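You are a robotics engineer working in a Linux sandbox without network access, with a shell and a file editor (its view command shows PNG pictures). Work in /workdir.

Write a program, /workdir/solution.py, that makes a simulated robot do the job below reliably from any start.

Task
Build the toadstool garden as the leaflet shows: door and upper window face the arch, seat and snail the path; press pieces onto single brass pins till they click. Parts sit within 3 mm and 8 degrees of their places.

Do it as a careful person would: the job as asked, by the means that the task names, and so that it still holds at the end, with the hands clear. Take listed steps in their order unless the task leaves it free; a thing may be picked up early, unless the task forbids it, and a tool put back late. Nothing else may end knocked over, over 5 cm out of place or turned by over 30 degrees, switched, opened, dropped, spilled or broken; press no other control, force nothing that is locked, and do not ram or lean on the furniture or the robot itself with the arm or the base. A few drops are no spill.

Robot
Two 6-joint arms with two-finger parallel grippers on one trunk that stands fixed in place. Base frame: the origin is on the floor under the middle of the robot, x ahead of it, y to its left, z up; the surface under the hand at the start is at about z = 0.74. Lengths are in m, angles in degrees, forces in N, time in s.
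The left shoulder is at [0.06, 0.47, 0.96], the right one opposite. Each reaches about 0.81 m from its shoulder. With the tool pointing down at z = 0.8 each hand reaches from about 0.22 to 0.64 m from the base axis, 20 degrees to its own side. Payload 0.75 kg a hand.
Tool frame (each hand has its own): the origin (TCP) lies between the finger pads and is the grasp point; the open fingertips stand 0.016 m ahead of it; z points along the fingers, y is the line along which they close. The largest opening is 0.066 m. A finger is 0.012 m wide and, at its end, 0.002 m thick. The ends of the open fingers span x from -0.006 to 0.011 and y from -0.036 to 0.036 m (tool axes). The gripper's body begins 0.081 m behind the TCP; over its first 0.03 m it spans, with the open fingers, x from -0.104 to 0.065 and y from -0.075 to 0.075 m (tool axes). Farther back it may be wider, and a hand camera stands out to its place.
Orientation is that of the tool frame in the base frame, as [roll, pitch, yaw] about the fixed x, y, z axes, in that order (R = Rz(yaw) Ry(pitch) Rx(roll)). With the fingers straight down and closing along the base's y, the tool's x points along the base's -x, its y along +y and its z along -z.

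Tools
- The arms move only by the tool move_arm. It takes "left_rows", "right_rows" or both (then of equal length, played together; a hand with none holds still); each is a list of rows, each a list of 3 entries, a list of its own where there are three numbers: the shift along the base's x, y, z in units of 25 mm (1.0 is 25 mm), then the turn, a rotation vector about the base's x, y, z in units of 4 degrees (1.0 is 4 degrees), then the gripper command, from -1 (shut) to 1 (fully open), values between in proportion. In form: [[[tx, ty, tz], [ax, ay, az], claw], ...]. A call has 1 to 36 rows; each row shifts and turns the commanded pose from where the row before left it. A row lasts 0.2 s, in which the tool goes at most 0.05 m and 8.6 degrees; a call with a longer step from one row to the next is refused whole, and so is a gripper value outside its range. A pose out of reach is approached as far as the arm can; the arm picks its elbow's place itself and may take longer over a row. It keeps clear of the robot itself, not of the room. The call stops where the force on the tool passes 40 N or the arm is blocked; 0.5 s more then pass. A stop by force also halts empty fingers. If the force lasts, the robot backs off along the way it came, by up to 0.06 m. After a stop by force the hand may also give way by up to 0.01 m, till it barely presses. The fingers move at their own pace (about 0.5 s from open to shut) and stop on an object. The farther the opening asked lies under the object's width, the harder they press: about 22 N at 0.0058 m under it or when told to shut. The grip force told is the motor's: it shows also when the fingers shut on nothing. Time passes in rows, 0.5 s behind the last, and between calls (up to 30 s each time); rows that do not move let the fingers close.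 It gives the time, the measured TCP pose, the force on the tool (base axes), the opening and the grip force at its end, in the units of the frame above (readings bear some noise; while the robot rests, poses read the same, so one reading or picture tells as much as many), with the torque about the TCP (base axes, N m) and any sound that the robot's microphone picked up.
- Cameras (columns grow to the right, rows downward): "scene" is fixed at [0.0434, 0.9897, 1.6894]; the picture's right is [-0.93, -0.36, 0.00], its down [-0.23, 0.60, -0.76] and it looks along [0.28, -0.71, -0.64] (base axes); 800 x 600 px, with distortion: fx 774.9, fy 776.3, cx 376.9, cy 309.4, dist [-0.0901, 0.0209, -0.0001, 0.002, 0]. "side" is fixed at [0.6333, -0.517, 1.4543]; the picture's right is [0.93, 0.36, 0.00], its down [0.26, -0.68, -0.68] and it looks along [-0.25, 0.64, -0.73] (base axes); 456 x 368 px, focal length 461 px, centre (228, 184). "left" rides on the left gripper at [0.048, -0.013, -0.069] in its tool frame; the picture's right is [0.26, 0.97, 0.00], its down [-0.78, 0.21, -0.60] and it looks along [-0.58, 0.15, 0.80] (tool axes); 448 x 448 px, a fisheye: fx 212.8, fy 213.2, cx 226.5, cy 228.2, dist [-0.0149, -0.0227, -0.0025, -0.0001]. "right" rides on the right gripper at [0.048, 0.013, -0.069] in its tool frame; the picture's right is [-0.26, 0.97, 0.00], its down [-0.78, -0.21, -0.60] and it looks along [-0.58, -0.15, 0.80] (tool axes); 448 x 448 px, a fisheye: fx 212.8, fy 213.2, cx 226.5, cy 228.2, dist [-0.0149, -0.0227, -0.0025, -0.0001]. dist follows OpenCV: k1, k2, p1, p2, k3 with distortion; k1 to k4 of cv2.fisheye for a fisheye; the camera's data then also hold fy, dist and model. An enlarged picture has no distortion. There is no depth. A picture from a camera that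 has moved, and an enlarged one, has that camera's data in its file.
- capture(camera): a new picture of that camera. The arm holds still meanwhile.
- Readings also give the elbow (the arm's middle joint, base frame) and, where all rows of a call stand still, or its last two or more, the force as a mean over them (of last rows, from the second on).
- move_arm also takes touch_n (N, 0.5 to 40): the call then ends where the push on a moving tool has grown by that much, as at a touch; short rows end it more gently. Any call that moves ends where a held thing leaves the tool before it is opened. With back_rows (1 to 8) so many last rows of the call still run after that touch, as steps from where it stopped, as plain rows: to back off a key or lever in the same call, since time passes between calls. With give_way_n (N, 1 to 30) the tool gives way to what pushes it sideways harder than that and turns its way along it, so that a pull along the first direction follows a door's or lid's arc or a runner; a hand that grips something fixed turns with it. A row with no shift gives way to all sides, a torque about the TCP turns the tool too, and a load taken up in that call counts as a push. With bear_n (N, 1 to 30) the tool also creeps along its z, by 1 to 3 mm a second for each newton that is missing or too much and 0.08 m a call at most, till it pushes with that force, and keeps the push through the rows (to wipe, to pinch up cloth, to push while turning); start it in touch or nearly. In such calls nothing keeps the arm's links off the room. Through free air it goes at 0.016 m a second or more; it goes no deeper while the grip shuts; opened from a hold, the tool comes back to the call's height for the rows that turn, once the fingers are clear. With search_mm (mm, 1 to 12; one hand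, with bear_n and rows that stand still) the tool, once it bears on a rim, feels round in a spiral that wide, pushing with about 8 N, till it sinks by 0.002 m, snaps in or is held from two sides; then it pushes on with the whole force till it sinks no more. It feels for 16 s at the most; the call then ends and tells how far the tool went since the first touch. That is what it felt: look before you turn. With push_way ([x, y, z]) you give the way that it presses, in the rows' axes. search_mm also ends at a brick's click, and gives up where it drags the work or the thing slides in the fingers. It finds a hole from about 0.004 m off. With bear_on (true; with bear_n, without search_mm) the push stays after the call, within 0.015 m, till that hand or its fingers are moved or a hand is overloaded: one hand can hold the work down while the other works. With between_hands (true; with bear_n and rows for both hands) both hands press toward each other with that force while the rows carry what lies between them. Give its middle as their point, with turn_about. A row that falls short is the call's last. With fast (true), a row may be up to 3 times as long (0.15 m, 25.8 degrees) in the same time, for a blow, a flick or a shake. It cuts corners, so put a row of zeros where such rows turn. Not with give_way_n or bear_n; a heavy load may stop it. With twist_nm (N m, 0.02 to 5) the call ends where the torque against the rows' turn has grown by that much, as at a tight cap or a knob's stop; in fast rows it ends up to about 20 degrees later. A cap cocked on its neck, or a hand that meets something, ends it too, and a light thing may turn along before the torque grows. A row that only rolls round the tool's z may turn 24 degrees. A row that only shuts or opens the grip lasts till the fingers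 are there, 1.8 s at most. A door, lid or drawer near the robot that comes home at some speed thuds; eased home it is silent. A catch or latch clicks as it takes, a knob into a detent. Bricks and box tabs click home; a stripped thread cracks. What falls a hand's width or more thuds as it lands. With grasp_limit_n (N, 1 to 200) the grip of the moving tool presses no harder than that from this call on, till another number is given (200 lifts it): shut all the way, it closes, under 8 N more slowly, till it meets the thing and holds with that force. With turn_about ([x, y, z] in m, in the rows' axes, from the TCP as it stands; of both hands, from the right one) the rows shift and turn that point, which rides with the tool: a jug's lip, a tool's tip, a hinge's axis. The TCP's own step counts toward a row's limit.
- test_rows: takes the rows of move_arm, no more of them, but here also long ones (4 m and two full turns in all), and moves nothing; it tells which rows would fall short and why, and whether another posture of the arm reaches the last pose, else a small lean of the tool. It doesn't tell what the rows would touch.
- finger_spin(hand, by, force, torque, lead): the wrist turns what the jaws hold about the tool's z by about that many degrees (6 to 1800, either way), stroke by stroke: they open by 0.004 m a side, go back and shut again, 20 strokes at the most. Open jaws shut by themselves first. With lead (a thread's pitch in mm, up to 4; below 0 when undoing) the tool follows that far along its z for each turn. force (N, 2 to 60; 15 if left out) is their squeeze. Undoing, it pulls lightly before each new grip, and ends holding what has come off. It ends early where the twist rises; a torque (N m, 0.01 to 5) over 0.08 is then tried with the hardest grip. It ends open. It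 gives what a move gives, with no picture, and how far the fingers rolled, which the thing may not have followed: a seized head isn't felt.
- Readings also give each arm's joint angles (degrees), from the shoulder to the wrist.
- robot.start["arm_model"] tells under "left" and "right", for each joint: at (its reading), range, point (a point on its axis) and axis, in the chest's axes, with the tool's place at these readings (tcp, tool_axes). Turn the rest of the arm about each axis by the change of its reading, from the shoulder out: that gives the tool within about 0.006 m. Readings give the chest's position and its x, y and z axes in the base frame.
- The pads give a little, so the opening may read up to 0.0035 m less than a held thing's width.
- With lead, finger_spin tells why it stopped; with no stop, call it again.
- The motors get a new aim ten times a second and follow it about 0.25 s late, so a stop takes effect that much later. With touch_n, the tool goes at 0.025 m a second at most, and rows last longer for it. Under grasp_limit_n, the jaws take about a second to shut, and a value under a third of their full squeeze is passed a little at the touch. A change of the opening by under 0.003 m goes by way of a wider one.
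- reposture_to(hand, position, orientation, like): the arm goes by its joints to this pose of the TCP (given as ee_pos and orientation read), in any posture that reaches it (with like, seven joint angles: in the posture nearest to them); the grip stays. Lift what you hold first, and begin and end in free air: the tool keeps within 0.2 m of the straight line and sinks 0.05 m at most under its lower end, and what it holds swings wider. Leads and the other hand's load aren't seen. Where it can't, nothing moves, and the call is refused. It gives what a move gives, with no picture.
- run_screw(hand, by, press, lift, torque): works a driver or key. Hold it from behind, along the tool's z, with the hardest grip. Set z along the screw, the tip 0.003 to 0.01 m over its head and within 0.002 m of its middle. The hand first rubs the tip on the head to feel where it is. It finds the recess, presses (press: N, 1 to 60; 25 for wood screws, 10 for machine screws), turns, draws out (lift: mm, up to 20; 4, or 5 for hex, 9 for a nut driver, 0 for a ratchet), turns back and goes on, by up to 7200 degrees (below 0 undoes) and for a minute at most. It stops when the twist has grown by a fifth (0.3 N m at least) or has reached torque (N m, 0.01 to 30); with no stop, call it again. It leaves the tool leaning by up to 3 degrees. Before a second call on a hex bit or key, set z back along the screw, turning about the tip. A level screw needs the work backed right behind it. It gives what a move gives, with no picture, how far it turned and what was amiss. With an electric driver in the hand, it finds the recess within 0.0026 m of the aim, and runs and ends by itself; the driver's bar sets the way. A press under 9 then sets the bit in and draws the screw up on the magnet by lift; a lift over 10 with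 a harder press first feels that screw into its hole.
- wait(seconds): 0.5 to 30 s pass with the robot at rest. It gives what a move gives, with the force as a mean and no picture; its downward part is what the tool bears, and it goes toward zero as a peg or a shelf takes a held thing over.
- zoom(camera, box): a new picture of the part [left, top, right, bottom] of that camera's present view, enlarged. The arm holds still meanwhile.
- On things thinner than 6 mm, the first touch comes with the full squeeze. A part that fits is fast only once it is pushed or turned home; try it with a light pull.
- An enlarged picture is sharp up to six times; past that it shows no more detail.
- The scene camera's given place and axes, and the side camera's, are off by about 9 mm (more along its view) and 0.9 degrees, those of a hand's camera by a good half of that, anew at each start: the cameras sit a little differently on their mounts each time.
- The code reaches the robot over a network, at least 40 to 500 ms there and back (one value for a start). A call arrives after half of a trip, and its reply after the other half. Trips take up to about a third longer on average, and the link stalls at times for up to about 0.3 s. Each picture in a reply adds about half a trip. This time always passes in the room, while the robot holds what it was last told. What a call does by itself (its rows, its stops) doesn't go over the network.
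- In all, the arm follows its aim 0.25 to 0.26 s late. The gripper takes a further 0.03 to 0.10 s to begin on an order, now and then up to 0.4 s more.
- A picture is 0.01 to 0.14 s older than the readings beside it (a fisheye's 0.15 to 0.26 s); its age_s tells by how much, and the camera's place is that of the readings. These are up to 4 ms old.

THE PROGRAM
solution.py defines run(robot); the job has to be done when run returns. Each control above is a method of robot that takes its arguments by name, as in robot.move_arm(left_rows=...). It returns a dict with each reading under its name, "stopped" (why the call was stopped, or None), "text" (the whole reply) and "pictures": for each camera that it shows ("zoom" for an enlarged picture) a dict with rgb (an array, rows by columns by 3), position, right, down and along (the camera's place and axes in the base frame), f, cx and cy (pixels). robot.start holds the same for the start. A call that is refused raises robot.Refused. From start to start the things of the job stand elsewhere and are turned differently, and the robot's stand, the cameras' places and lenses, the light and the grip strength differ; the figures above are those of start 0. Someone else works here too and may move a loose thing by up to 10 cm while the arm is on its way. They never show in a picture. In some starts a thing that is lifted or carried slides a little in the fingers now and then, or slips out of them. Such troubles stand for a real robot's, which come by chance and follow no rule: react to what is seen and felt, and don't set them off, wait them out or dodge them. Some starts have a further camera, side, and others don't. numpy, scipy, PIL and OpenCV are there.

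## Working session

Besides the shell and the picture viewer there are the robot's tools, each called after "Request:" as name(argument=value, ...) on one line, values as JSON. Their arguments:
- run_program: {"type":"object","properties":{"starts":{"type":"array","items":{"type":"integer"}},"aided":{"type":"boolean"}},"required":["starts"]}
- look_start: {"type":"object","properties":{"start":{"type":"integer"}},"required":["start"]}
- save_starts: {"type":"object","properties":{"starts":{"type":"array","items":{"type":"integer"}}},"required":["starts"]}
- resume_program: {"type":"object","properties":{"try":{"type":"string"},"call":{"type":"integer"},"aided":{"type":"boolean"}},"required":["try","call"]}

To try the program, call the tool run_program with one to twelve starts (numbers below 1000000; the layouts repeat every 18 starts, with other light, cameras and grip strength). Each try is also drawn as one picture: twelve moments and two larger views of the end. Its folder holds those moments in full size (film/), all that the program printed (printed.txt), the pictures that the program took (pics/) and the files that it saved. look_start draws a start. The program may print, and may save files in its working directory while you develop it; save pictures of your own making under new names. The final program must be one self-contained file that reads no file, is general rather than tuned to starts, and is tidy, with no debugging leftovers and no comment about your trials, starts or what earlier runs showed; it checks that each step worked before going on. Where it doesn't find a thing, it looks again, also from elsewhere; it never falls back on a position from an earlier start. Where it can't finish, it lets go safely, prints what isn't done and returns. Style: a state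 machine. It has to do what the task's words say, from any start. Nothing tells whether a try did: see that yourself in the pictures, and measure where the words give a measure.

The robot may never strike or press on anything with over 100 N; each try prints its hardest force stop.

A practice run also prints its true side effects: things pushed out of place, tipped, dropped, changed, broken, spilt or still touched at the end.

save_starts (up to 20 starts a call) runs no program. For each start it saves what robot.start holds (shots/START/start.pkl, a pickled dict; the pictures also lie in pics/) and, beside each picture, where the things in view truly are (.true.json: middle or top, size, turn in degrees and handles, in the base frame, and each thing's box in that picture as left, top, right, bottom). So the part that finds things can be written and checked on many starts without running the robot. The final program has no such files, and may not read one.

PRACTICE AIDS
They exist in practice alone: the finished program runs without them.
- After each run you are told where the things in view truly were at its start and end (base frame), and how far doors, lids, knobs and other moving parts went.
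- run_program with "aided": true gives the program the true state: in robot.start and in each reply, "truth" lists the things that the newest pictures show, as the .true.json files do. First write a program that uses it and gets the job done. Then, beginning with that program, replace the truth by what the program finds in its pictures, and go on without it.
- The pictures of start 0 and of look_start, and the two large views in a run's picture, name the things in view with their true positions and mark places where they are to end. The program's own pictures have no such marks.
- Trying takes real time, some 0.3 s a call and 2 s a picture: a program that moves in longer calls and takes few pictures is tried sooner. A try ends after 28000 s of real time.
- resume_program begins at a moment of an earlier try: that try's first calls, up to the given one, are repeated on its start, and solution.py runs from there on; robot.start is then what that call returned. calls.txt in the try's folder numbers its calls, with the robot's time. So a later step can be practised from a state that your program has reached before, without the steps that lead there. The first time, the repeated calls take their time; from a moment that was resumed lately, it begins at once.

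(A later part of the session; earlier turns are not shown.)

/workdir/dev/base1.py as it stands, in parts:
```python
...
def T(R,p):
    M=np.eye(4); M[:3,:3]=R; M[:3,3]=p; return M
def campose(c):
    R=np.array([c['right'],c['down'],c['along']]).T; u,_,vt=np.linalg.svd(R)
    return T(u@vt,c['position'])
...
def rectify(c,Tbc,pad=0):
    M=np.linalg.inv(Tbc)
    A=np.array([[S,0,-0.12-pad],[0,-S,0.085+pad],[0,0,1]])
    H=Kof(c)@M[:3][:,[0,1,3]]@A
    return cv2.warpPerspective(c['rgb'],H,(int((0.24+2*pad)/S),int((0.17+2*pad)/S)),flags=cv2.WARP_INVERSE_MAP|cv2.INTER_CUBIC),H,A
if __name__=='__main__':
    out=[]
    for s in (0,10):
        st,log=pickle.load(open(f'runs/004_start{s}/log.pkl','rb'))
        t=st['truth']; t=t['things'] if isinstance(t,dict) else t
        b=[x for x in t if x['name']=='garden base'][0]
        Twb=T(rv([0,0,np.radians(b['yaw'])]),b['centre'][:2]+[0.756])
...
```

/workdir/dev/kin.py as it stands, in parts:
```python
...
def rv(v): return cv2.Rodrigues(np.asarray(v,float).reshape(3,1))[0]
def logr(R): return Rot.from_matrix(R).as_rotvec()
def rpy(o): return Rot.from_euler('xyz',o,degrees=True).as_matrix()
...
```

View /workdir/dev/v.png

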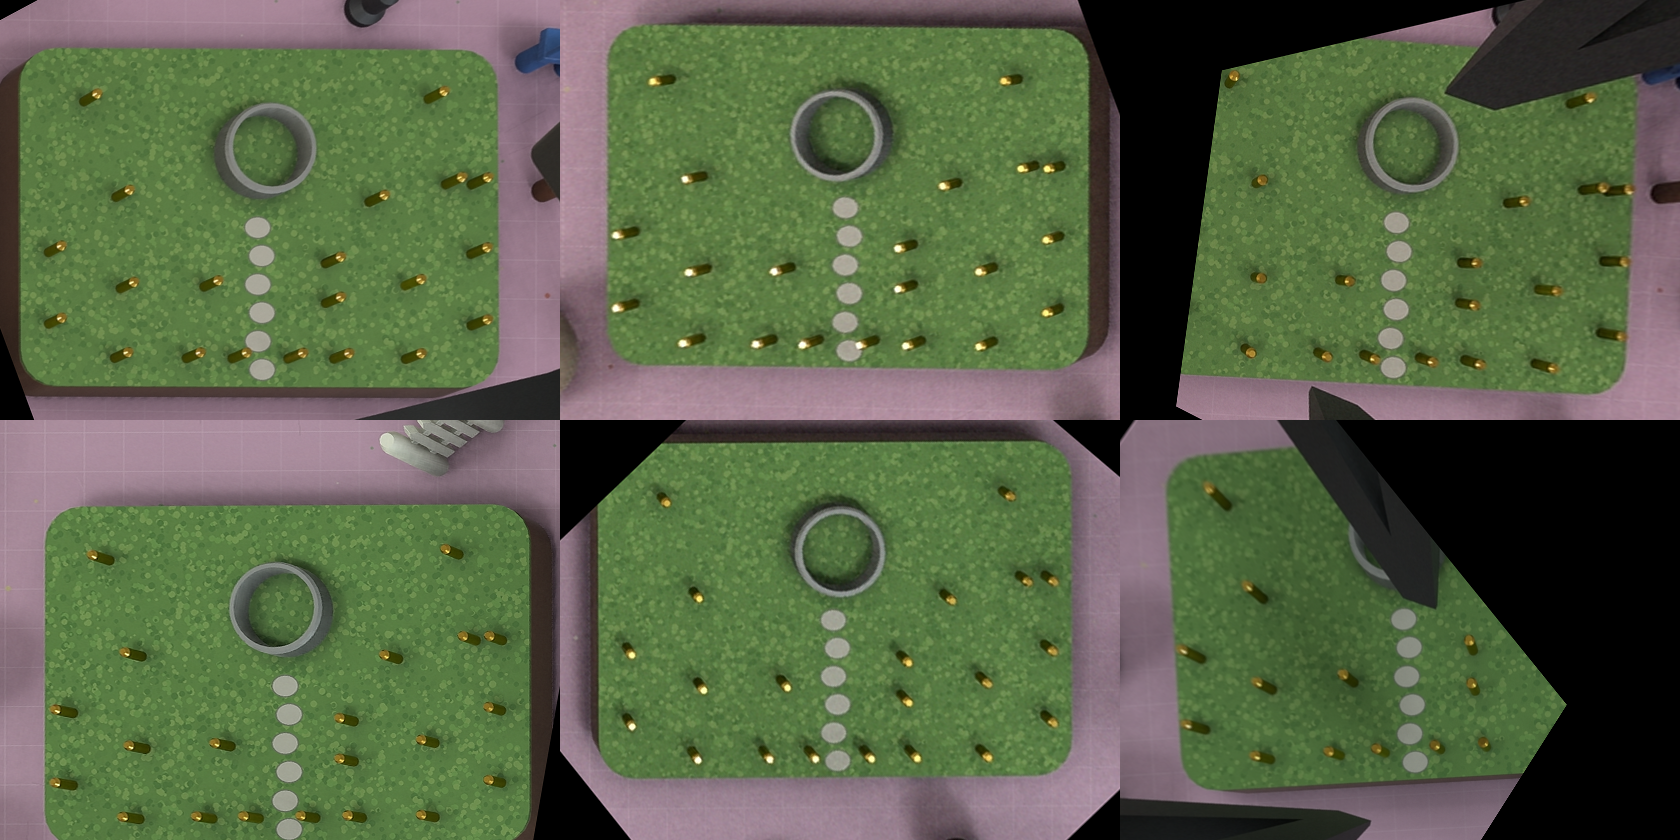

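```bash
cd /workdir; cat > dev/base2.py <<'E'
import sys; sys.path.insert(0,'dev')
from base1 import *
import time
def feat(im):
    f=im.astype(np.float32)+4
    green=((f[...,1]>1.15*f[...,0])&(f[...,1]>1.3*f[...,2])).astype(np.uint8)
    green=cv2.morphologyEx(green,cv2.MORPH_CLOSE,np.ones((3,3)))
    green=cv2.erode(green,np.ones((7,7))).astype(np.float32)
    g=np.log(f[...,0]+f[...,1])
    a=cv2.GaussianBlur(g,(0,0),1.0)
    m=cv2.GaussianBlur(a*green,(0,0),10)/(cv2.GaussianBlur(green,(0,0),10)+1e-3)
    return (a-m)*green,green
sift=cv2.SIFT_create(contrastThreshold=0.02)
def sf(F,m):
    k,d=sift.detectAndCompute(np.clip(128+F*500,0,255).astype(np.uint8),m.astype(np.uint8)); return np.float32([x.pt for x in k]),d
def pnp(c,X,uv,Tbc):
    M=np.linalg.inv(Tbc)
    def res(p):
        Y=X@(rv(p[:3])@M[:3,:3]).T+M[:3,3]+p[3:]
        return (Y[:,:2]/Y[:,2:]*c['f']+[c['cx'],c['cy']]-uv).ravel()
    r=least_squares(res,np.zeros(6),loss='soft_l1',f_scale=0.5,x_scale=[1,1,1,.1,.1,.1]); p=r.x
    return np.linalg.inv(T(rv(p[:3])@M[:3,:3],M[:3,3]+p[3:])),np.median(np.abs(r.fun))
def ph(H,p): return cv2.perspectiveTransform(np.float64(p)[None],H)[0]
def coarse(c,Tbc,ref):
    im,H,A=rectify(c,Tbc,0.04); F,m=feat(im); k,d=sf(F,m)
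    mm=[a for a,b in cv2.BFMatcher().knnMatch(d,ref[3],2) if a.distance<0.8*b.distance]
    p=k[[a.queryIdx for a in mm]]; q=ref[2][[a.trainIdx for a in mm]]
    Hh,inl=cv2.findHomography(p,q,cv2.RANSAC,3); inl=inl.ravel()>0
    X=np.c_[q[inl,0]*S-0.12,0.085-q[inl,1]*S,np.zeros(inl.sum())]
    return pnp(c,X,ph(H,p[inl]),Tbc)[0],inl.sum()
def match(c,Tbc,ref,R=6):
    im,H,A=rectify(c,Tbc); F,m=feat(im); P=[];Q=[]
    for y in range(24,680-24,20):
        for x in range(24,960-24,20):
            if m[y-16:y+16,x-16:x+16].mean()<0.9 or ref[1][y-16:y+16,x-16:x+16].mean()<0.9: continue
            r=cv2.matchTemplate(ref[0][y-16-R:y+16+R,x-16-R:x+16+R],F[y-16:y+16,x-16:x+16],cv2.TM_CCOEFF_NORMED)
            _,v,_,(i,j)=cv2.minMaxLoc(r)
            if v<0.6 or not(0<i<2*R and 0<j<2*R): continue
            dx=(r[j,i-1]-r[j,i+1])/(2*(r[j,i-1]+r[j,i+1]-2*v)); dy=(r[j-1,i]-r[j+1,i])/(2*(r[j-1,i]+r[j+1,i]-2*v))
            P.append((x,y)); Q.append((x+i-R+dx,y+j-R+dy))
    q=np.array(Q); return np.c_[q[:,0]*S-0.12,0.085-q[:,1]*S,np.zeros(len(q))],ph(H,P)
def mkref(F,m): return (F,m)+sf(F,m)
if __name__=='__main__':
    pics=[]
    for s in (0,10):
        st,log=pickle.load(open(f'runs/004_start{s}/log.pkl','rb'))
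        t=st['truth']; t=t['things'] if isinstance(t,dict) else t
        b=[x for x in t if x['name']=='garden base'][0]
        Twb=T(rv([0,0,np.radians(b['yaw'])]),b['centre'][:2]+[0.756])
        for i,l in enumerate(log):
            if l[0] in('base','pose','fine'): pics.append([s,i,l[5],np.linalg.inv(Twb)@campose(l[5])])
    c,Tbc=pics[0][2:]
    Tbc=T(np.eye(3),[0.0105,0.004,0])@Tbc
    ref=mkref(*feat(rectify(c,Tbc)[0]))
    for p in pics:
        t=time.time()
        try:
            p[3],n=coarse(p[2],p[3],ref)
            for it in range(2):
                X,uv=match(p[2],p[3],ref); p[3],e=pnp(p[2],X,uv,p[3])
            print(p[0],p[1],n,len(X),round(e,2),round(time.time()-t,1),end=' | ')
            p.append((X,uv))
        except Exception as ex: print(p[0],p[1],'fail',repr(ex)[:50])
    pickle.dump(pics,open('dev/pics1.pkl','wb'))
E
python dev/base2.py
```

```text
0 0 6928 1152 0.0 2.6 | 0 2 1482 1031 0.07 2.5 | 0 4 1358 573 0.13 1.9 | 0 5 1809 849 0.11 1.9 | 0 6 1167 549 0.12 1.6 | 0 7 1944 888 0.13 1.7 | 0 8 1474 632 0.16 1.8 | 0 9 1597 846 0.16 1.7 | 0 10 1492 700 0.14 1.8 | 0 11 1715 759 0.18 2.4 | 0 12 1816 823 0.15 2.5 | 0 13 1470 617 0.15 2.0 | 0 14 1964 905 0.13 2.3 | 0 15 1869 791 0.1 2.1 | 0 16 1545 617 0.14 2.1 | 0 17 1358 630 0.13 2.0 | 0 18 1982 862 0.13 2.3 | 0 19 1583 728 0.09 2.0 | 0 20 1324 545 0.18 1.9 | 0 21 1466 771 0.18 2.3 | 0 22 1553 711 0.13 2.0 | 0 23 1984 915 0.14 2.3 | 0 24 1782 824 0.13 2.3 | 0 25 1952 924 0.12 2.4 | 0 26 1972 910 0.13 2.4 | 0 27 1759 769 0.1 2.6 | 0 28 1555 669 0.16 2.2 | 0 29 1801 809 0.12 2.2 | 0 30 1278 713 0.12 1.8 | 0 31 1254 714 0.11 1.9 | 0 32 1300 714 0.12 2.0 | 0 33 1356 726 0.12 2.1 | 0 34 1379 727 0.12 2.1 | 0 35 1326 709 0.12 1.7 | 0 36 1266 721 0.12 1.8 | 0 37 1224 728 0.11 2.1 | 0 38 1302 735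 0.11 2.2 | 0 39 1183 748 0.11 2.2 | 0 40 1308 754 0.11 2.1 | 0 41 1228 742 0.12 1.9 | 0 42 1341 733 0.11 1.9 | 0 43 1293 724 0.11 1.9 | 0 44 1237 711 0.11 1.8 | 0 45 1180 692 0.11 1.7 | 0 46 1208 695 0.11 1.9 | 0 47 1163 699 0.11 1.8 | 0 48 1234 720 0.11 1.9 | 10 0 2762 1058 0.09 2.7 | 10 2 1708 1075 0.07 2.2 | 10 4 1543 829 0.17 1.8 | 10 5 1394 581 0.21 1.7 | 10 6 1058 647 0.15 1.5 | 10 7 1245 612 0.16 1.5 | 10 8 1234 826 0.15 1.8 | 10 9 1628 679 0.15 2.0 | 10 10 1137 820 0.14 1.9 | 10 11 1285 924 0.14 2.0 | 10 12 1457 652 0.17 1.6 | 10 13 1044 544 0.1 1.5 | 10 14 1272 648 0.11 1.6 | 10 15 1505 757 0.15 1.8 | 10 16 1328 573 0.18 1.4 | 10 17 1590 741 0.17 1.7 | 10 18 1291 670 0.12 1.6 | 10 19 1407 682 0.15 1.3 | 10 20 1588 629 0.2 1.4 | 10 21 1573 879 0.18 1.7 | 10 22 1407 718 0.13 1.6 | 10 23 1055 735 0.16 1.8 | 10 24 1364 817 0.14 1.6 | 10 25 1417 577 0.19 1.1 | 10 26 1373 624 0.14 1.3 | 10 27 995 389 0.11 1.1 | 10 28 1682 843 0.2 1.7 | 10 29 1032 587 0.1 1.4 | 10 30 809 665 0.13 1.5 | 10 31 818 671 0.13 1.4 | 10 32 873 666 0.13 1.4 | 10 33 1004 651 0.14 1.4 | 10 34 951 651 0.13 1.5 | 10 35 914 657 0.13 1.5 | 10 36 848 667 0.13 1.4 | 10 37 801 672 0.12 1.4 | 10 38 842 661 0.12 1.4 | 10 39 861 657 0.12 1.4 | 10 40 855 653 0.13 1.4 | 10 41 844 659 0.12 1.5 | 10 42 784 667 0.12 1.5 | 10 43 809 663 0.13 1.4 | 10 44 818 656 0.12 1.4 | 10 45 761 649 0.13 1.4 | 10 46 763 656 0.12 1.4 | 10 47 746 668 0.12 1.5 | 10 48 777 676 0.13 1.4 | 
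```

```bash
cd /workdir; cat > dev/efit.py <<'E'
import sys; sys.path.insert(0,'dev')
from base2 import *
from scipy.ndimage import map_coordinates
from scipy.spatial import ConvexHull
def lathe(prof,x=0,y=0,n=32,ph=0):
    a=np.arange(n)*2*np.pi/n+ph
    return np.vstack([np.c_[x+r*np.cos(a),y+r*np.sin(a),np.full(n,z)] for r,z in prof])/1000
def slab(w,h,r,z0,z1,n=12):
    P=[]
    for k,(sx,sy) in enumerate([(1,1),(-1,1),(-1,-1),(1,-1)]):
        a=(k+np.arange(n+1)/n)*np.pi/2
        P.append(np.c_[sx*(w/2-r)+r*np.cos(a),sy*(h/2-r)+r*np.sin(a)])
    P=np.vstack(P)
    return np.vstack([np.c_[P,np.full(len(P),z)] for z in (z0,z1)])/1000
def pj(c,M,V):
    Y=V@M[:3,:3].T+M[:3,3]
    return Y[:,:2]/np.maximum(Y[:,2:],1e-3)*c['f']+[c['cx'],c['cy']]
def samples(c,M,V,step=3):
    uv=pj(c,M,V); h=cv2.convexHull(uv.astype(np.float32),returnPoints=False).ravel()
    h2=np.roll(h,-1); e=uv[h2]-uv[h]; L=np.hypot(*e.T); cum=np.r_[0,np.cumsum(L)]
    s=np.arange(0.5,cum[-1],max(step,cum[-1]/600)); k=np.searchsorted(cum,s)-1; t=(s-cum[k])/L[k]
    n=np.c_[e[k,1],-e[k,0]]/L[k,None]
    p=pj(c,M,V[h[k]]*(1-t[:,None])+V[h2[k]]*t[:,None])
    H,W=c['rgb'].shape[:2]; ok=(p[:,0]>6)&(p[:,0]<W-7)&(p[:,1]>6)&(p[:,1]<H-7)
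    return h[k][ok],h2[k][ok],t[ok],p[ok],n[ok]
def profile(img,p,n,R):
    s=np.arange(-R,R+.01,0.5); q=(p[:,None]+n[:,None]*s[None,:,None]).astype(np.float32)
    return cv2.remap(img,q[...,0],q[...,1],cv2.INTER_LINEAR,borderMode=cv2.BORDER_REPLICATE),s
def edges(img,p,n,R):
    pr,s=profile(img,p,n,R+2)
    g=np.linalg.norm(pr[:,2:]-pr[:,:-2],axis=2); s=s[1:-1]
    k=np.argmax((g*np.exp(-(s/R)**2/2))[:,2:-2],1)+2; i=np.arange(len(p))
    k=k-1+np.argmax(np.stack([g[i,k-1],g[i,k],g[i,k+1]],1),1)
    a,b,d=g[i,k-1],g[i,k],g[i,k+1]
    return s[k]+0.5*np.clip((a-d)/(2*(a+d-2*b)-1e-6),-1,1),b,pr[i,np.maximum(k+1-4,0)],pr[i,np.minimum(k+5,pr.shape[1]-1)]
E
cat > dev/base3.py <<'E'
import sys; sys.path.insert(0,'dev')
from efit import *
pics=[p for p in pickle.load(open('dev/pics1.pkl','rb')) if p[1]<31]
# homography of the reference
def warp(h,X):
    x,y=X[:,0],X[:,1]; w=1+h[2]*x+h[3]*y
    return np.c_[(x*(1+h[0])+h[1]*y)/w,(y*(1-h[0])+h[1]*x)/w,0*x]
h=np.zeros(4)
for it in range(3):
    A=np.zeros((4,4)); b=np.zeros(4)
    for p in pics:
        c=p[2]; X,uv=p[4]; p[3],e=pnp(c,warp(h,X),uv,p[3]); M=np.linalg.inv(p[3])
        f=lambda q: (pj(c,T(rv(q[:3])@M[:3,:3],M[:3,3]+q[3:6]),warp(h+q[6:],X))-uv).ravel()
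        r=f(np.zeros(10)); J=np.array([(f(d*1e-6)-r)/1e-6 for d in np.eye(10)]).T
        w=1/(1+(r/0.4)**2); Hs=J.T@(J*w[:,None]); g=J.T@(w*r)
        K=Hs[6:,:6]@np.linalg.inv(Hs[:6,:6]); A+=Hs[6:,6:]-K@Hs[:6,6:]; b+=g[6:]-K@g[:6]
    h-=np.linalg.solve(A,b); print(h)
for p in pics:
    X,uv=p[4]; p[4]=(warp(h,X),uv); p[3],e=pnp(p[2],*p[4],p[3])
def fitshape(fn,x0,pics,Rs=(8,4,2,2),keep=None,thr=8):
    x=np.array(x0,float)
    for R in Rs:
        obs=[]
        for p in pics:
            c=p[2]; M=np.linalg.inv(p[3]); img=c.setdefault('fl',cv2.GaussianBlur(c['rgb'].astype(np.float32),(0,0),0.6))
            for j,V in enumerate(fn(x)):
                if (V@M[2,:3]+M[2,3]).min()<0.02: continue
                a,b,t,q,n=samples(c,M,V)
                if len(q)<3: continue
                d,g,ci,co=edges(img,q,n,R); ok=g>thr
                if keep: ok&=keep(j,ci,co,V[a],V[b])
                obs.append((c,M,j,a[ok],b[ok],t[ok,None],(q+n*d[:,None])[ok],n[ok]))
        def res(x):
            Vs=fn(x)
            return np.concatenate([((pj(c,M,Vs[j][a]*(1-t)+Vs[j][b]*t)-q)*n).sum(1) for c,M,j,a,b,t,q,n in obs])
        r=least_squares(res,x,loss='cauchy',f_scale=R/6,max_nfev=8); x=r.x
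    return x,np.median(np.abs(r.fun)),len(r.fun)
isg=lambda c:(c[:,1]>1.15*c[:,0])&(c[:,1]>1.3*c[:,2])
def fn(x): return [slab(x[0],x[1],x[2],x[6],x[6])@rv([0,0,x[5]]).T+[x[3]/1000,x[4]/1000,0]]
x,e,n=fitshape(fn,[240,170,16,0,0,0,0],pics,(12,6,3,2),lambda j,ci,co,a,b:isg(ci)&~isg(co)&(co[:,0]>co[:,1]*1.1)); print(x,e,n)
sc=410/(x[0]+x[1]); G=np.linalg.inv(T(rv([0,0,x[5]]),[x[3]/1000,x[4]/1000,0]))
for p in pics: p[3]=G@p[3]; p[3][:3,3]*=sc
np.set_printoptions(precision=2,suppress=True,linewidth=150)
hand=[p for p in pics if p[1]>3]
for P in PINS:
    fn=lambda x:[lathe([(x[2],0),(x[2],x[3]),(x[2]-1.2,x[3]+1.2)],x[0],x[1])]
    print(*fitshape(fn,[*P,2.5,8.5],hand,(6,4,2,2),lambda j,ci,co,a,b:isg(co)&(ci[:,2]<0.5*ci[:,0])))
for P in [(0,-6),(2,-20.5),(0,-35),(2,-49),(0,-63),(2,-77)]:
    fn=lambda x:[lathe([(1000,0)])*[x[2]/1000,x[3]/1000,0]+[x[0]/1000,x[1]/1000,0]]
    print(*fitshape(fn,[*P,6,5],hand,(8,4,2,2),lambda j,ci,co,a,b:isg(co)&(ci[:,2]>0.7*ci[:,0])&(ci[:,0]>70)))
fn=lambda x:[lathe([(x[2],0),(x[3],x[4])],x[0],x[1],48)]
print(*fitshape(fn,[1,31,23,23,7],hand,(8,4,2,2),lambda j,ci,co,a,b:isg(co)&(ci[:,2]>0.7*ci[:,0])))
for p in pics: p[2].pop('fl',0)
pickle.dump(pics,open('dev/pics2.pkl','wb')); pickle.dump((h,G,sc),open('dev/gauge.pkl','wb'))
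E
time python dev/base3.py
```

```text
[-0.00127243  0.00396263 -0.00020967 -0.01025283]
[-1.34619719e-03  4.12702428e-03  7.84332404e-06 -1.11481380e-02]
[-1.35048108e-03  4.13756080e-03  1.56007783e-05 -1.12022664e-02]
[ 2.38785099e+02  1.69260466e+02  1.84067465e+01  3.82382456e-02
  5.28947595e-01 -9.80658080e-05 -1.70684600e-01] 0.11543037699807554 11561
[-87.93  58.01   2.43   7.8 ] 0.14991394858722504 366
[-71.94   9.95   2.45   7.52] 0.15481300467784095 602
[-69.9  -36.02   2.46   7.86] 0.15804235513472278 670
[-105.87  -18.04    2.44    7.87] 0.13271302967288323 337
[-105.87  -54.01    2.45    7.81] 0.16598861893153216 254
[-72.91 -70.98   2.45   8.04] 0.1516984198514656 582
[-36.93 -70.98   2.46   7.98] 0.15679378691692497 736
[-13.97 -70.97   2.45   7.97] 0.18455403912058665 818
[ 14.   -70.94   2.45   8.02] 0.15655602358838278 843
[ 36.98 -70.94   2.45   8.  ] 0.13385719900192206 688
[ 72.93 -70.92   2.46   7.85] 0.142663716080167 417
[-27.94 -35.01   2.44   7.78] 0.18618287153124247 912
[ 32.99 -22.99   2.46   7.56] 0.1702923984942512 822
[ 32.99 -42.96   2.45   7.8 ] 0.16712576123698333 871
[ 72.93 -33.98   2.41   7.94] 0.198098074707686 533
[54.98  8.01  2.42  7.54] 0.13862031217346793 637
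[93.38 16.93  2.44  7.74] 0.12961971306488693 421
[106.4   16.97   2.45   7.61] 0.09025209861542843 287
[105.9  -18.     2.45   7.56] 0.1319863422186795 325
[105.9  -53.97   2.45   7.27] 0.20630891440234178 177
[84.97 59.92  2.42  7.22] 0.09659535164567565 328
[-0.99 -5.13  6.21  5.18] 0.068509615830965 1259
[  1.01 -19.31   6.23   5.14] 0.06914169850431715 1318
[ -0.99 -33.71   6.24   5.17] 0.06321994539726607 1391
[  1.03 -47.9    6.25   5.16] 0.06907118503930426 1423
[ -0.98 -62.27   6.24   5.16] 0.06548766168454247 1380
[  1.02 -76.48   6.24   5.14] 0.0710813446652662 1218
[-0.03 31.75 22.72 22.5   6.54] 0.20812808466259525 3431
real	0m18.831s
user	0m20.846s
sys	0m0.235s
```

```bash
cd /workdir
cat > dev/arm1.py <<'E'
import sys; sys.path.insert(0,'dev')
from efit import *
np.set_printoptions(precision=2,suppress=True,linewidth=170)
J=[0,1,3,4,5,6]
def fk(m,q,full=False):
    M=np.eye(4); ax=[];pt=[]
    for j,a in zip(J,q):
        w=np.array(m['axis'][j]); w=w/np.linalg.norm(w); p=np.array(m['point'][j])+[0,0,0.96]
        ax.append(M[:3,:3]@w); pt.append(M[:3,:3]@p+M[:3,3])
        R=rv(w*np.radians(a-m['at'][j])); M=M@T(R,p-R@p)
    u,_,vt=np.linalg.svd(np.array(m['tool_axes']).T)
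    M=M@T(u@vt,np.array(m['tcp'])+[0,0,0.96])
    return (M,np.array(ax),np.array(pt)) if full else M
def diff(A,B): return np.r_[(A[:3,3]-B[:3,3])*1000,np.degrees(logr(A[:3,:3]@B[:3,:3].T))]
def load():
    h,G,sc=pickle.load(open('dev/gauge.pkl','rb'))
    def warp(h,X):
        x,y=X[:,0],X[:,1]; w=1+h[2]*x+h[3]*y
        return np.c_[(x*(1+h[0])+h[1]*y)/w,(y*(1-h[0])+h[1]*x)/w,0*x]
    D={}
    for s,side in((0,'left'),(10,'right')):
        st,log=pickle.load(open(f'runs/004_start{s}/log.pkl','rb')); m=st['arm_model'][side]; rows=[]
        for p in pickle.load(open('dev/pics1.pkl','rb')):
            if p[0]!=s or p[1]<4: continue
            X,uv=p[4]; Tb=G@pnp(p[2],warp(h,X),uv,p[3])[0]; Tb[:3,3]*=sc*1.001
            l=log[p[1]]; r=l[2]
            q=np.array(r[side+'_joint angles'])[J]
            Tt=T(rpy(r[side+'_orientation']),r[side+'_ee_pos'])
            rows.append(dict(Tb=Tb,Tc=campose(p[2]),q=q,Tt=Tt,cmd=T(l[4],l[3])))
        D[s]=(m,rows)
    return D
if __name__=='__main__':
    D=load(); pickle.dump(D,open('dev/arm1.pkl','wb'))
    for s,b in((0,(.483,.11,-89)),(10,(.482,-.088,-90))):
        m,rows=D[s]; Twb=T(rv([0,0,np.radians(b[2])]),[b[0],b[1],0.758])
        for r in rows[:26:4]+rows[26:]:
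            print(diff(Twb@r['Tb'],r['Tc']), diff(fk(m,r['q']),r['Tt'])[:3], (np.linalg.inv(r['Tt'])@r['Tc'])[:3,3]*1000)
E
python dev/arm1.py
```

```text
[-2.32 -5.9  -1.88 -1.5   0.57  2.89] [ 0.17 -0.17  0.1 ] [ 47.13 -11.98 -68.33]
[-4.3  -5.48 -2.49 -1.27  0.31  3.17] [-0.07 -0.04  0.04] [ 47.05 -12.13 -68.46]
[-2.56 -6.16 -1.94 -1.61  0.68  2.97] [-0.08 -0.07 -0.55] [ 47.1  -12.39 -68.1 ]
[-6.11 -4.37 -2.72 -1.31  0.06  3.27] [ 0.12 -0.15  0.41] [ 47.38 -11.88 -68.46]
[-3.79 -5.47 -2.55 -1.38  0.26  3.02] [ 0.08 -0.08  0.31] [ 46.69 -11.79 -68.8 ]
[-6.59 -4.61 -3.06 -1.23 -0.02  2.82] [ 0.33  0.2  -0.21] [ 47.35 -11.66 -68.36]
[-6.65 -3.85 -3.22 -1.24 -0.12  3.07] [ 0.38  0.09 -0.22] [ 47.5  -11.79 -68.33]
[-5.5  -5.61 -1.74 -1.46  0.32  3.6 ] [-0.22  0.29 -0.31] [ 47.33 -11.69 -68.31]
[-5.66 -5.55 -2.03 -1.45  0.23  3.53] [ 0.55 -0.05  0.74] [ 47.18 -11.68 -68.46]
[-6.53 -5.26 -2.49 -1.36  0.34  3.57] [ 0.08 -0.21  0.52] [ 47.09 -11.73 -68.41]
[-5.77 -4.92 -1.54 -1.49  0.22  3.53] [ 0.05 -0.34 -0.04] [ 47.24 -11.89 -68.18]
[-4.76 -6.03 -1.35 -1.53  0.19  3.53] [-0.14 -0.46  0.26] [ 47.65 -12.02 -68.3 ]
[-4.4  -5.38 -1.26 -1.47  0.23  3.56] [ 0.04 -0.11 -0.12] [ 47.73 -11.92 -68.04]
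[-4.56 -5.5  -1.74 -1.49  0.24  3.62] [0.12 0.08 0.17] [ 47.53 -11.85 -68.49]
[-5.28 -5.9  -1.85 -1.43  0.23  3.52] [-0.18  0.06 -0.23] [ 47.62 -11.82 -68.09]
[-5.2  -6.49 -1.93 -1.44  0.21  3.52] [ 0.41  0.02 -0.17] [ 47.82 -12.03 -68.16]
[-5.42 -6.29 -1.78 -1.43  0.19  3.54] [-0.15  0.04 -0.14] [ 47.73 -11.66 -68.13]
[-5.18 -5.24 -1.95 -1.44  0.21  3.62] [-0.06 -0.47  0.33] [ 47.71 -12.12 -68.12]
[-5.44 -5.15 -2.18 -1.42  0.27  3.51] [-0.13  0.39  0.1 ] [ 47.62 -12.05 -68.38]
[-5.16 -5.43 -1.83 -1.52  0.24  3.58] [ 0.32 -0.04  0.09] [ 47.47 -11.81 -68.26]
[-5.32 -5.15 -1.8  -1.4   0.35  3.58] [0.36 0.15 0.58] [ 47.31 -11.8  -68.41]
[-5.24 -5.56 -1.23 -1.51  0.22  3.55] [ 0.29  0.18 -0.02] [ 47.44 -12.04 -68.28]
[-5.67 -5.2  -1.13 -1.41  0.3   3.58] [ 0.15  0.5  -0.19] [ 47.22 -11.86 -67.91]
[-5.06 -5.7  -1.79 -1.57  0.13  3.56] [-0.47 -0.07 -0.64] [ 47.5  -11.96 -68.02]
[-5.18 -5.67 -2.3  -1.43  0.19  3.5 ] [-0.51  0.22 -0.32] [ 47.7  -11.79 -68.54]
[-4.85 -6.01 -1.9  -1.59  0.05  3.59] [-0.02 -0.17  0.03] [ 47.69 -11.68 -68.19]
[-12.55   4.24   0.88   1.56   0.32  -2.92] [-0.3   0.15 -0.27] [ 47.72  12.55 -68.72]
[-11.73   5.09   1.18   1.41   0.29  -3.03] [ 0.53 -0.04  0.2 ] [ 47.91  12.82 -69.22]
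[-9.25  9.63  1.68  2.02  0.48 -2.65] [ 0.14 -0.29 -0.13] [ 47.97  12.76 -69.15]
[-12.34   5.26   1.23   1.61   0.35  -2.77] [0.22 0.11 0.13] [ 47.7   12.86 -68.9 ]
[-8.94  9.95  1.9   2.02  0.48 -2.71] [ 0.41 -0.31  0.54] [ 47.96  12.55 -69.14]
[-9.63  8.97  1.84  2.09  0.62 -2.83] [ 0.15 -0.23 -0.13] [ 47.94  12.78 -69.33]
[-12.68   2.13   0.42   1.33  -0.01  -2.87] [ 0.01 -0.05 -0.49] [ 47.97  12.81 -68.75]
[-9.18 10.62  2.1   2.35  0.83 -2.82] [ 0.34 -0.12  0.12] [ 47.96  12.58 -68.67]
[-9.23 10.63  2.01  2.36  0.76 -2.86] [ 0.24 -0.11  0.05] [ 47.62  12.76 -68.83]
[-8.96 10.7   1.96  2.37  0.77 -2.8 ] [ 0.11 -0.34  0.02] [ 47.99  12.65 -69.14]
[-9.06 10.64  2.    2.37  0.75 -2.77] [-0.02  0.09 -0.45] [ 48.13  12.72 -68.81]
[-8.6  10.95  2.29  2.35  0.81 -2.72] [-0.19  0.23 -0.42] [ 48.71  12.77 -68.64]
[-8.51 11.45  2.25  2.45  0.71 -2.78] [-0.23 -0.19 -0.39] [ 48.72  12.31 -69.13]
[-8.91 10.97  1.98  2.37  0.76 -2.8 ] [-0.12  0.32  0.11] [ 48.17  12.5  -69.17]
[-8.94 10.76  1.83  2.36  0.77 -2.82] [ 0.18 -0.38 -0.37] [ 48.19  12.86 -69.03]
[-9.09 10.98  1.91  2.38  0.84 -2.78] [-0.41  0.12 -0.54] [ 48.03  12.51 -69.07]
[-8.95 11.09  2.01  2.43  0.87 -2.74] [ 0.37 -0.12  0.32] [ 48.48  12.47 -68.98]
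[-9.2  11.06  1.94  2.41  0.85 -2.74] [-0.55 -0.18 -0.7 ] [ 48.06  12.34 -69.06]
[-8.9  10.85  2.16  2.38  0.81 -2.77] [-0.17 -0.13 -0.57] [ 48.19  12.85 -68.9 ]
[-8.75 11.5   1.7   2.34  0.83 -2.87] [0.08 0.17 0.43] [ 48.48  12.35 -69.57]
[-9.27 10.94  1.95  2.36  0.84 -2.8 ] [-0.   -0.23  0.36] [ 47.98  12.49 -69.18]
[-8.9  10.89  2.02  2.39  0.84 -2.78] [ 0.17 -0.27  0.32] [ 48.15  12.61 -69.16]
[-9.17 10.9   2.44  2.42  0.8  -2.73] [ 0.27  0.27 -0.16] [ 47.84  12.65 -68.43]
[-8.96 10.99  1.92  2.41  0.79 -2.79] [0.16 0.15 0.36] [ 48.24  12.66 -69.11]
[-9.05 10.72  2.04  2.35  0.75 -2.8 ] [ 0.32 -0.09  0.42] [ 48.05  12.46 -68.98]
[-8.99 10.93  2.11  2.38  0.76 -2.82] [ 0.13  0.19 -0.01] [ 47.97  12.67 -69.04]
```

```bash
cd /workdir; cat > dev/arm2.py <<'E'
import sys; sys.path.insert(0,'dev')
from arm1 import *
D=pickle.load(open('dev/arm1.pkl','rb'))
def ik(m,Tt,q):
    q=np.array(q,float)
    for i in range(6):
        M,ax,pt=fk(m,q,True)
        Jm=np.c_[np.cross(ax,M[:3,3]-pt),ax].T
        q=q+np.degrees(np.linalg.solve(Jm,np.r_[Tt[:3,3]-M[:3,3],logr(Tt[:3,:3]@M[:3,:3].T)]))
    return q
def tw(x): return T(rv(np.radians(x[3:])),np.array(x[:3])/1000)
if __name__=='__main__':
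  for s,b in((0,(.483,.11,-89)),(10,(.482,-.088,-90))):
    m,rows=D[s]
    Ms=[np.linalg.inv(fk(m,r['q']))@r['Tc'] for r in rows]
    mount=T(Rot.from_matrix([M[:3,:3] for M in Ms]).mean().as_matrix(),np.mean([M[:3,3] for M in Ms],0)); print(mount[:3,3]*1000,mount[:3,:3].T.round(4).tolist())
    for r in rows:
        r['qc']=ik(m,r['Tc']@np.linalg.inv(mount),r['q']); r['qt']=ik(m,r['Tt'],r['q']); r['qcmd']=ik(m,r['cmd'],r['q'])
        M,ax,pt=fk(m,r['q'],True)
        c=M[:3,3]-0.13*M[:3,2]
        g=np.array([0,0,-9.8])
        tau=np.array([ax[j]@(np.cross(c-pt[j],g)*1.0+(j<3)*np.cross((pt[2]+pt[4])/2-pt[j],g)*0.8+(j<2)*np.cross((pt[2]+pt[1])/2-pt[j],g)*0.8) for j in range(6)])
        r['tau']=tau
    print('qc-q sd',np.std([r['qc']-r['q'] for r in rows],0),'qt-q',np.std([r['qt']-r['q'] for r in rows],0))
    for key in ('q','qc','qt'):
      for mode in range(3):
        def res(x):
            Twb=T(rv([0,0,np.radians(b[2]+x[2])]),[b[0]+x[0]/1000,b[1]+x[1]/1000,0.758+x[3]/1000])
            o=[]
            for i,r in enumerate(rows):
                sg=np.tanh((r['qc']-rows[max(i-1,0)]['qc'])/0.3)
                q=r[key]+x[4:10]+(mode>0)*x[16:22]*r['tau']+(mode>1)*x[22:28]*sg
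                o.append(diff(Twb@r['Tb'],fk(m,q)@mount@tw(x[10:16]))*[1,1,1,3,3,3])
            return np.r_[np.ravel(o)/0.3,x/np.array([.4,.4,.3,3]+[3]*6+[4,4,4,.5,.5,.5]+[.5]*12)]
        r=least_squares(res,np.zeros(28)); x=r.x
        e=r.fun[:-28].reshape(-1,6)*0.3/[1,1,1,3,3,3]
        print(key,mode,'rms',e[:26].std(0),e[26:].std(0),'z',x[3].round(1),'off',x[4:10],'mount',x[10:16],x[16:22] if mode else '',x[22:] if mode>1 else '')
    for i,r in enumerate(rows[:40]):
        if i: print(r['qc']-r['qcmd'],np.sign(r['qc']-rows[i-1]['qc']).astype(int) if i<27 else r['qc']-rows[i-1]['qc']) if s==0 else 0
E
python dev/arm2.py
```

```text
[ 47.53 -11.92 -68.32] [[0.2558, 0.9667, -0.0001], [-0.776, 0.2052, -0.5965], [-0.5766, 0.1527, 0.8026]]
qc-q sd [0.04 0.05 0.09 0.05 0.06 0.07] qt-q [0.03 0.04 0.05 0.06 0.06 0.08]
q 0 rms [0.22 0.23 0.32 0.05 0.04 0.12] [0.44 0.36 0.39 0.07 0.06 0.05] z -1.3 off [-0.29 -0.39  0.78  1.44 -1.5   1.67] mount [-3.29 -3.42  1.73  0.11  0.43  0.32]  
q 1 rms [0.23 0.24 0.32 0.05 0.05 0.12] [0.43 0.34 0.38 0.06 0.06 0.05] z 0.8 off [-0.29 -0.65  0.35  1.43 -1.49  1.67] mount [-3.31 -2.94  0.84  0.14  0.43  0.32] [0.   0.01 0.16 0.09 0.41 0.  ] 
q 2 rms [0.22 0.21 0.32 0.05 0.05 0.1 ] [0.35 0.28 0.31 0.06 0.05 0.06] z 1.2 off [-0.29 -0.67  0.42  1.43 -1.45  1.7 ] mount [-3.36 -2.77  0.6   0.13  0.43  0.32] [-0.    0.01  0.14 -0.01  0.33  0.  ] [-0.   -0.02 -0.06 -0.03 -0.04 -0.06]
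qc 0 rms [0.21 0.23 0.19 0.04 0.03 0.12] [0.48 0.4  0.33 0.06 0.07 0.04] z -2.6 off [-0.21 -0.41  0.88  1.44 -1.6   1.64] mount [-2.63 -3.87  2.85  0.14  0.44  0.32]  
qc 1 rms [0.23 0.23 0.17 0.04 0.04 0.12] [0.47 0.39 0.33 0.06 0.06 0.04] z -0.3 off [-0.21 -0.85  0.6   1.43 -1.53  1.65] mount [-2.65 -3.48  2.11  0.17  0.44  0.31] [-0.    0.02  0.11  0.27  0.4   0.  ] 
qc 2 rms [0.22 0.15 0.22 0.04 0.04 0.1 ] [0.39 0.3  0.28 0.05 0.05 0.05] z -0.1 off [-0.21 -0.8   0.62  1.43 -1.51  1.68] mount [-2.69 -3.29  1.81  0.16  0.44  0.32] [-0.    0.02  0.1   0.1   0.29  0.  ] [-0.01 -0.01 -0.06 -0.03 -0.04 -0.06]
qt 0 rms [0.19 0.18 0.19 0.05 0.03 0.1 ] [0.36 0.34 0.29 0.05 0.06 0.04] z -1.8 off [-0.29 -0.37  0.81  1.41 -1.56  1.67] mount [-3.19 -3.74  1.76  0.12  0.43  0.32]  
qt 1 rms [0.2  0.19 0.18 0.05 0.04 0.1 ] [0.35 0.34 0.3  0.05 0.05 0.04] z -0.0 off [-0.29 -0.67  0.52  1.4  -1.52  1.68] mount [-3.21 -3.38  1.09  0.14  0.43  0.31] [-0.    0.01  0.11  0.06  0.37  0.  ] 
qt 2 rms [0.2  0.17 0.19 0.05 0.04 0.09] [0.3  0.27 0.27 0.05 0.05 0.06] z 0.2 off [-0.29 -0.64  0.53  1.39 -1.5   1.7 ] mount [-3.25 -3.25  0.86  0.14  0.43  0.32] [-0.    0.01  0.1  -0.06  0.29  0.  ] [-0.01 -0.01 -0.04 -0.03 -0.03 -0.06]
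[-0.38  1.45 -1.74  1.04  3.3  -0.92] [-1 -1  1  1 -1 -1]
[-0.7  -0.8   1.33  1.08 -0.34 -1.53] [ 1  1 -1 -1  1  1]
[-0.4   2.03 -1.46  0.89  3.14 -0.45] [-1 -1 -1  1  1 -1]
[-0.73 -0.82  1.65  0.81 -0.65 -1.03] [ 1  1 -1 -1  1  1]
[-0.3   0.77  1.04 -0.33 -0.57  0.11] [ 1 -1  1 -1 -1  1]
[-0.45  0.05  1.05  1.35 -0.4  -1.2 ] [-1 -1  1 -1 -1 -1]
[ 0.03 -1.1   1.87  0.03 -0.68 -0.52] [-1  1 -1  1  1  1]
[-0.55 -0.27  1.1   0.69 -0.29 -0.21] [ 1  1 -1 -1  1 -1]
[-0.78 -0.15  0.58  1.48  0.38 -1.29] [-1 -1  1  1 -1 -1]
[-0.92  0.63 -0.08  1.66  0.62 -0.89] [ 1 -1  1 -1  1 -1]
[-0.54 -0.19  0.29  1.69  1.45 -1.09] [-1  1 -1  1  1 -1]
[-0.74 -0.36  0.92  1.29  0.31 -1.36] [ 1  1 -1 -1  1  1]
[-0.44  0.74  0.34  1.67  0.69 -1.42] [-1 -1  1  1 -1 -1]
[-0.99  0.8   0.83  1.63  0.02 -0.97] [ 1 -1 -1 -1  1  1]
[-0.68 -0.12 -0.87  1.35  2.58 -1.3 ] [-1  1  1  1 -1 -1]
[-0.64 -1.08  2.37  0.62 -1.08 -0.53] [ 1  1 -1 -1  1  1]
[-0.16  0.55  0.78 -0.46 -0.29  0.16] [ 1 -1  1 -1 -1  1]
[-0.61 -0.75  1.09  1.59  0.53 -1.14] [-1 -1  1  1  1 -1]
[-0.73  0.66  0.78  1.44  0.75 -0.88] [-1 -1 -1 -1  1 -1]
[-0.99  0.48  0.22  1.35  0.71 -1.32] [ 1 -1  1  1 -1  1]
[-0.92  0.23  0.51  1.79  1.26 -0.89] [-1 -1 -1 -1  1 -1]
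[-0.93 -0.58  0.73  1.33  0.82 -1.19] [1 1 1 1 1 1]
[-0.99 -0.77  0.19  1.63  1.4  -0.84] [ 1  1  1 -1 -1 -1]
[-0.52 -0.88  1.92  1.13 -0.36 -1.24] [ 1  1 -1  1  1  1]
[-0.64  0.9   0.11  1.14  1.   -0.87] [-1 -1  1  1 -1  1]
[-0.87  0.14  0.66  2.73  0.22 -3.05] [ 1 -1  1 -1 -1  1]
[-0.43 -0.37  1.46  2.47  0.09 -2.3 ] [-0.07 -0.01 -0.08  0.18  0.2  -0.15]
[-0.5  -0.88  1.42  2.52  0.01 -2.37] [-0.58 -0.   -0.94  0.49  0.27 -0.95]
[-0.36 -1.05  1.37  2.32  0.06 -2.1 ] [-0.35  0.34 -0.97  0.23  0.41 -0.58]
[-0.89 -0.56  0.66  2.73  0.31 -3.04] [-0.03 -0.02  0.21 -0.02 -0.11 -0.09]
[-1.03 -0.04  0.71  2.71  0.22 -2.92] [ 0.37  0.01  0.95 -0.46 -0.44  1.  ]
[-1.03  0.05  0.71  2.74  0.3  -3.02] [ 0.5  -0.41  0.89 -0.42 -0.26  0.81]
[-0.55  0.04  0.55  2.62  0.43 -2.52] [-0.04 -0.49  0.69  0.18 -0.28 -0.26]
[-0.53 -0.05  0.56  2.68  0.49 -2.56] [-0.53 -0.57  0.85  0.38 -0.34 -0.81]
[-0.55 -0.02  0.61  2.69  0.43 -2.65] [-0.57 -0.43  0.87  0.35 -0.46 -0.9 ]
[-0.98 -0.53  1.43  2.82  0.1  -3.07] [ 0.12 -0.05  0.   -0.22  0.06  0.39]
[-1.06 -1.02  1.41  2.84  0.16 -3.06] [ 0.46 -0.01 -0.85 -0.3   0.46  0.79]
[-1.14 -1.26  1.46  2.84  0.13 -3.19] [ 0.46  0.25 -0.8  -0.3   0.38  0.62]
[-0.9  -1.35  1.24  2.72  0.43 -2.92] [ 0.23  0.56 -0.07 -0.32 -0.5   0.49]
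[ 48.01  12.66 -69.03] [[-0.2563, 0.9666, -0.0009], [-0.7756, -0.2063, -0.5965], [-0.5768, -0.1522, 0.8026]]
qc-q sd [0.04 0.05 0.07 0.08 0.05 0.07] qt-q [0.03 0.04 0.05 0.06 0.06 0.07]
q 0 rms [0.28 0.31 0.3  0.05 0.05 0.05] [0.22 0.16 0.28 0.04 0.04 0.04] z -0.1 off [-0.02 -0.23 -0.03  1.38 -1.27  1.94] mount [ 7.46 -3.29 -2.28  0.6   0.18  0.08]  
q 1 rms [0.31 0.3  0.32 0.05 0.05 0.05] [0.23 0.16 0.29 0.04 0.04 0.04] z 1.2 off [-0.02 -0.46 -0.45  1.37 -1.24  1.92] mount [ 7.5  -3.04 -2.76  0.61  0.18  0.08] [-0.    0.    0.17  0.64  0.03  0.  ] 
q 2 rms [0.31 0.28 0.33 0.05 0.05 0.05] [0.23 0.17 0.29 0.04 0.04 0.04] z 1.2 off [-0.02 -0.45 -0.45  1.37 -1.25  1.93] mount [ 7.52 -3.07 -2.7   0.6   0.19  0.08] [-0.   -0.    0.17  0.6   0.07  0.  ] [ 0.    0.   -0.   -0.01  0.01  0.  ]
qc 0 rms [0.28 0.35 0.28 0.08 0.07 0.06] [0.18 0.23 0.16 0.03 0.02 0.03] z -0.7 off [-0.   -0.22 -0.06  1.32 -1.24  2.  ] mount [ 7.3  -3.82 -2.06  0.6   0.2   0.1 ]  
qc 1 rms [0.28 0.35 0.31 0.08 0.07 0.06] [0.19 0.24 0.16 0.02 0.02 0.03] z -0.0 off [-0.01 -0.12 -0.74  1.32 -1.33  1.99] mount [ 7.36 -3.53 -2.65  0.61  0.2   0.09] [ 0.   -0.02  0.24  0.44  0.11  0.  ] 
qc 2 rms [0.28 0.33 0.33 0.08 0.07 0.05] [0.19 0.23 0.14 0.03 0.02 0.03] z -0.1 off [-0.02 -0.17 -0.64  1.32 -1.32  1.99] mount [ 7.43 -3.63 -2.51  0.6   0.21  0.1 ] [-0.   -0.02  0.22  0.27  0.12  0.  ] [ 0.   -0.01 -0.02 -0.03 -0.   -0.03]
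qt 0 rms [0.19 0.28 0.28 0.05 0.06 0.04] [0.1  0.13 0.15 0.03 0.03 0.03] z 0.1 off [-0.02 -0.23 -0.03  1.37 -1.26  1.97] mount [ 7.42 -3.19 -2.45  0.6   0.18  0.08]  
qt 1 rms [0.23 0.26 0.34 0.05 0.05 0.04] [0.09 0.13 0.13 0.03 0.03 0.03] z 1.2 off [-0.03 -0.3  -0.66  1.37 -1.31  1.96] mount [ 7.49 -2.92 -3.03  0.61  0.19  0.08] [ 0.   -0.01  0.22  0.48  0.19 -0.  ] 
qt 2 rms [0.23 0.23 0.35 0.05 0.05 0.04] [0.1  0.14 0.12 0.03 0.03 0.03] z 1.2 off [-0.03 -0.31 -0.59  1.36 -1.31  1.96] mount [ 7.55 -3.01 -2.86  0.61  0.19  0.08] [-0.   -0.01  0.22  0.45  0.19 -0.  ] [ 0.01  0.   -0.01 -0.01 -0.   -0.01]
```

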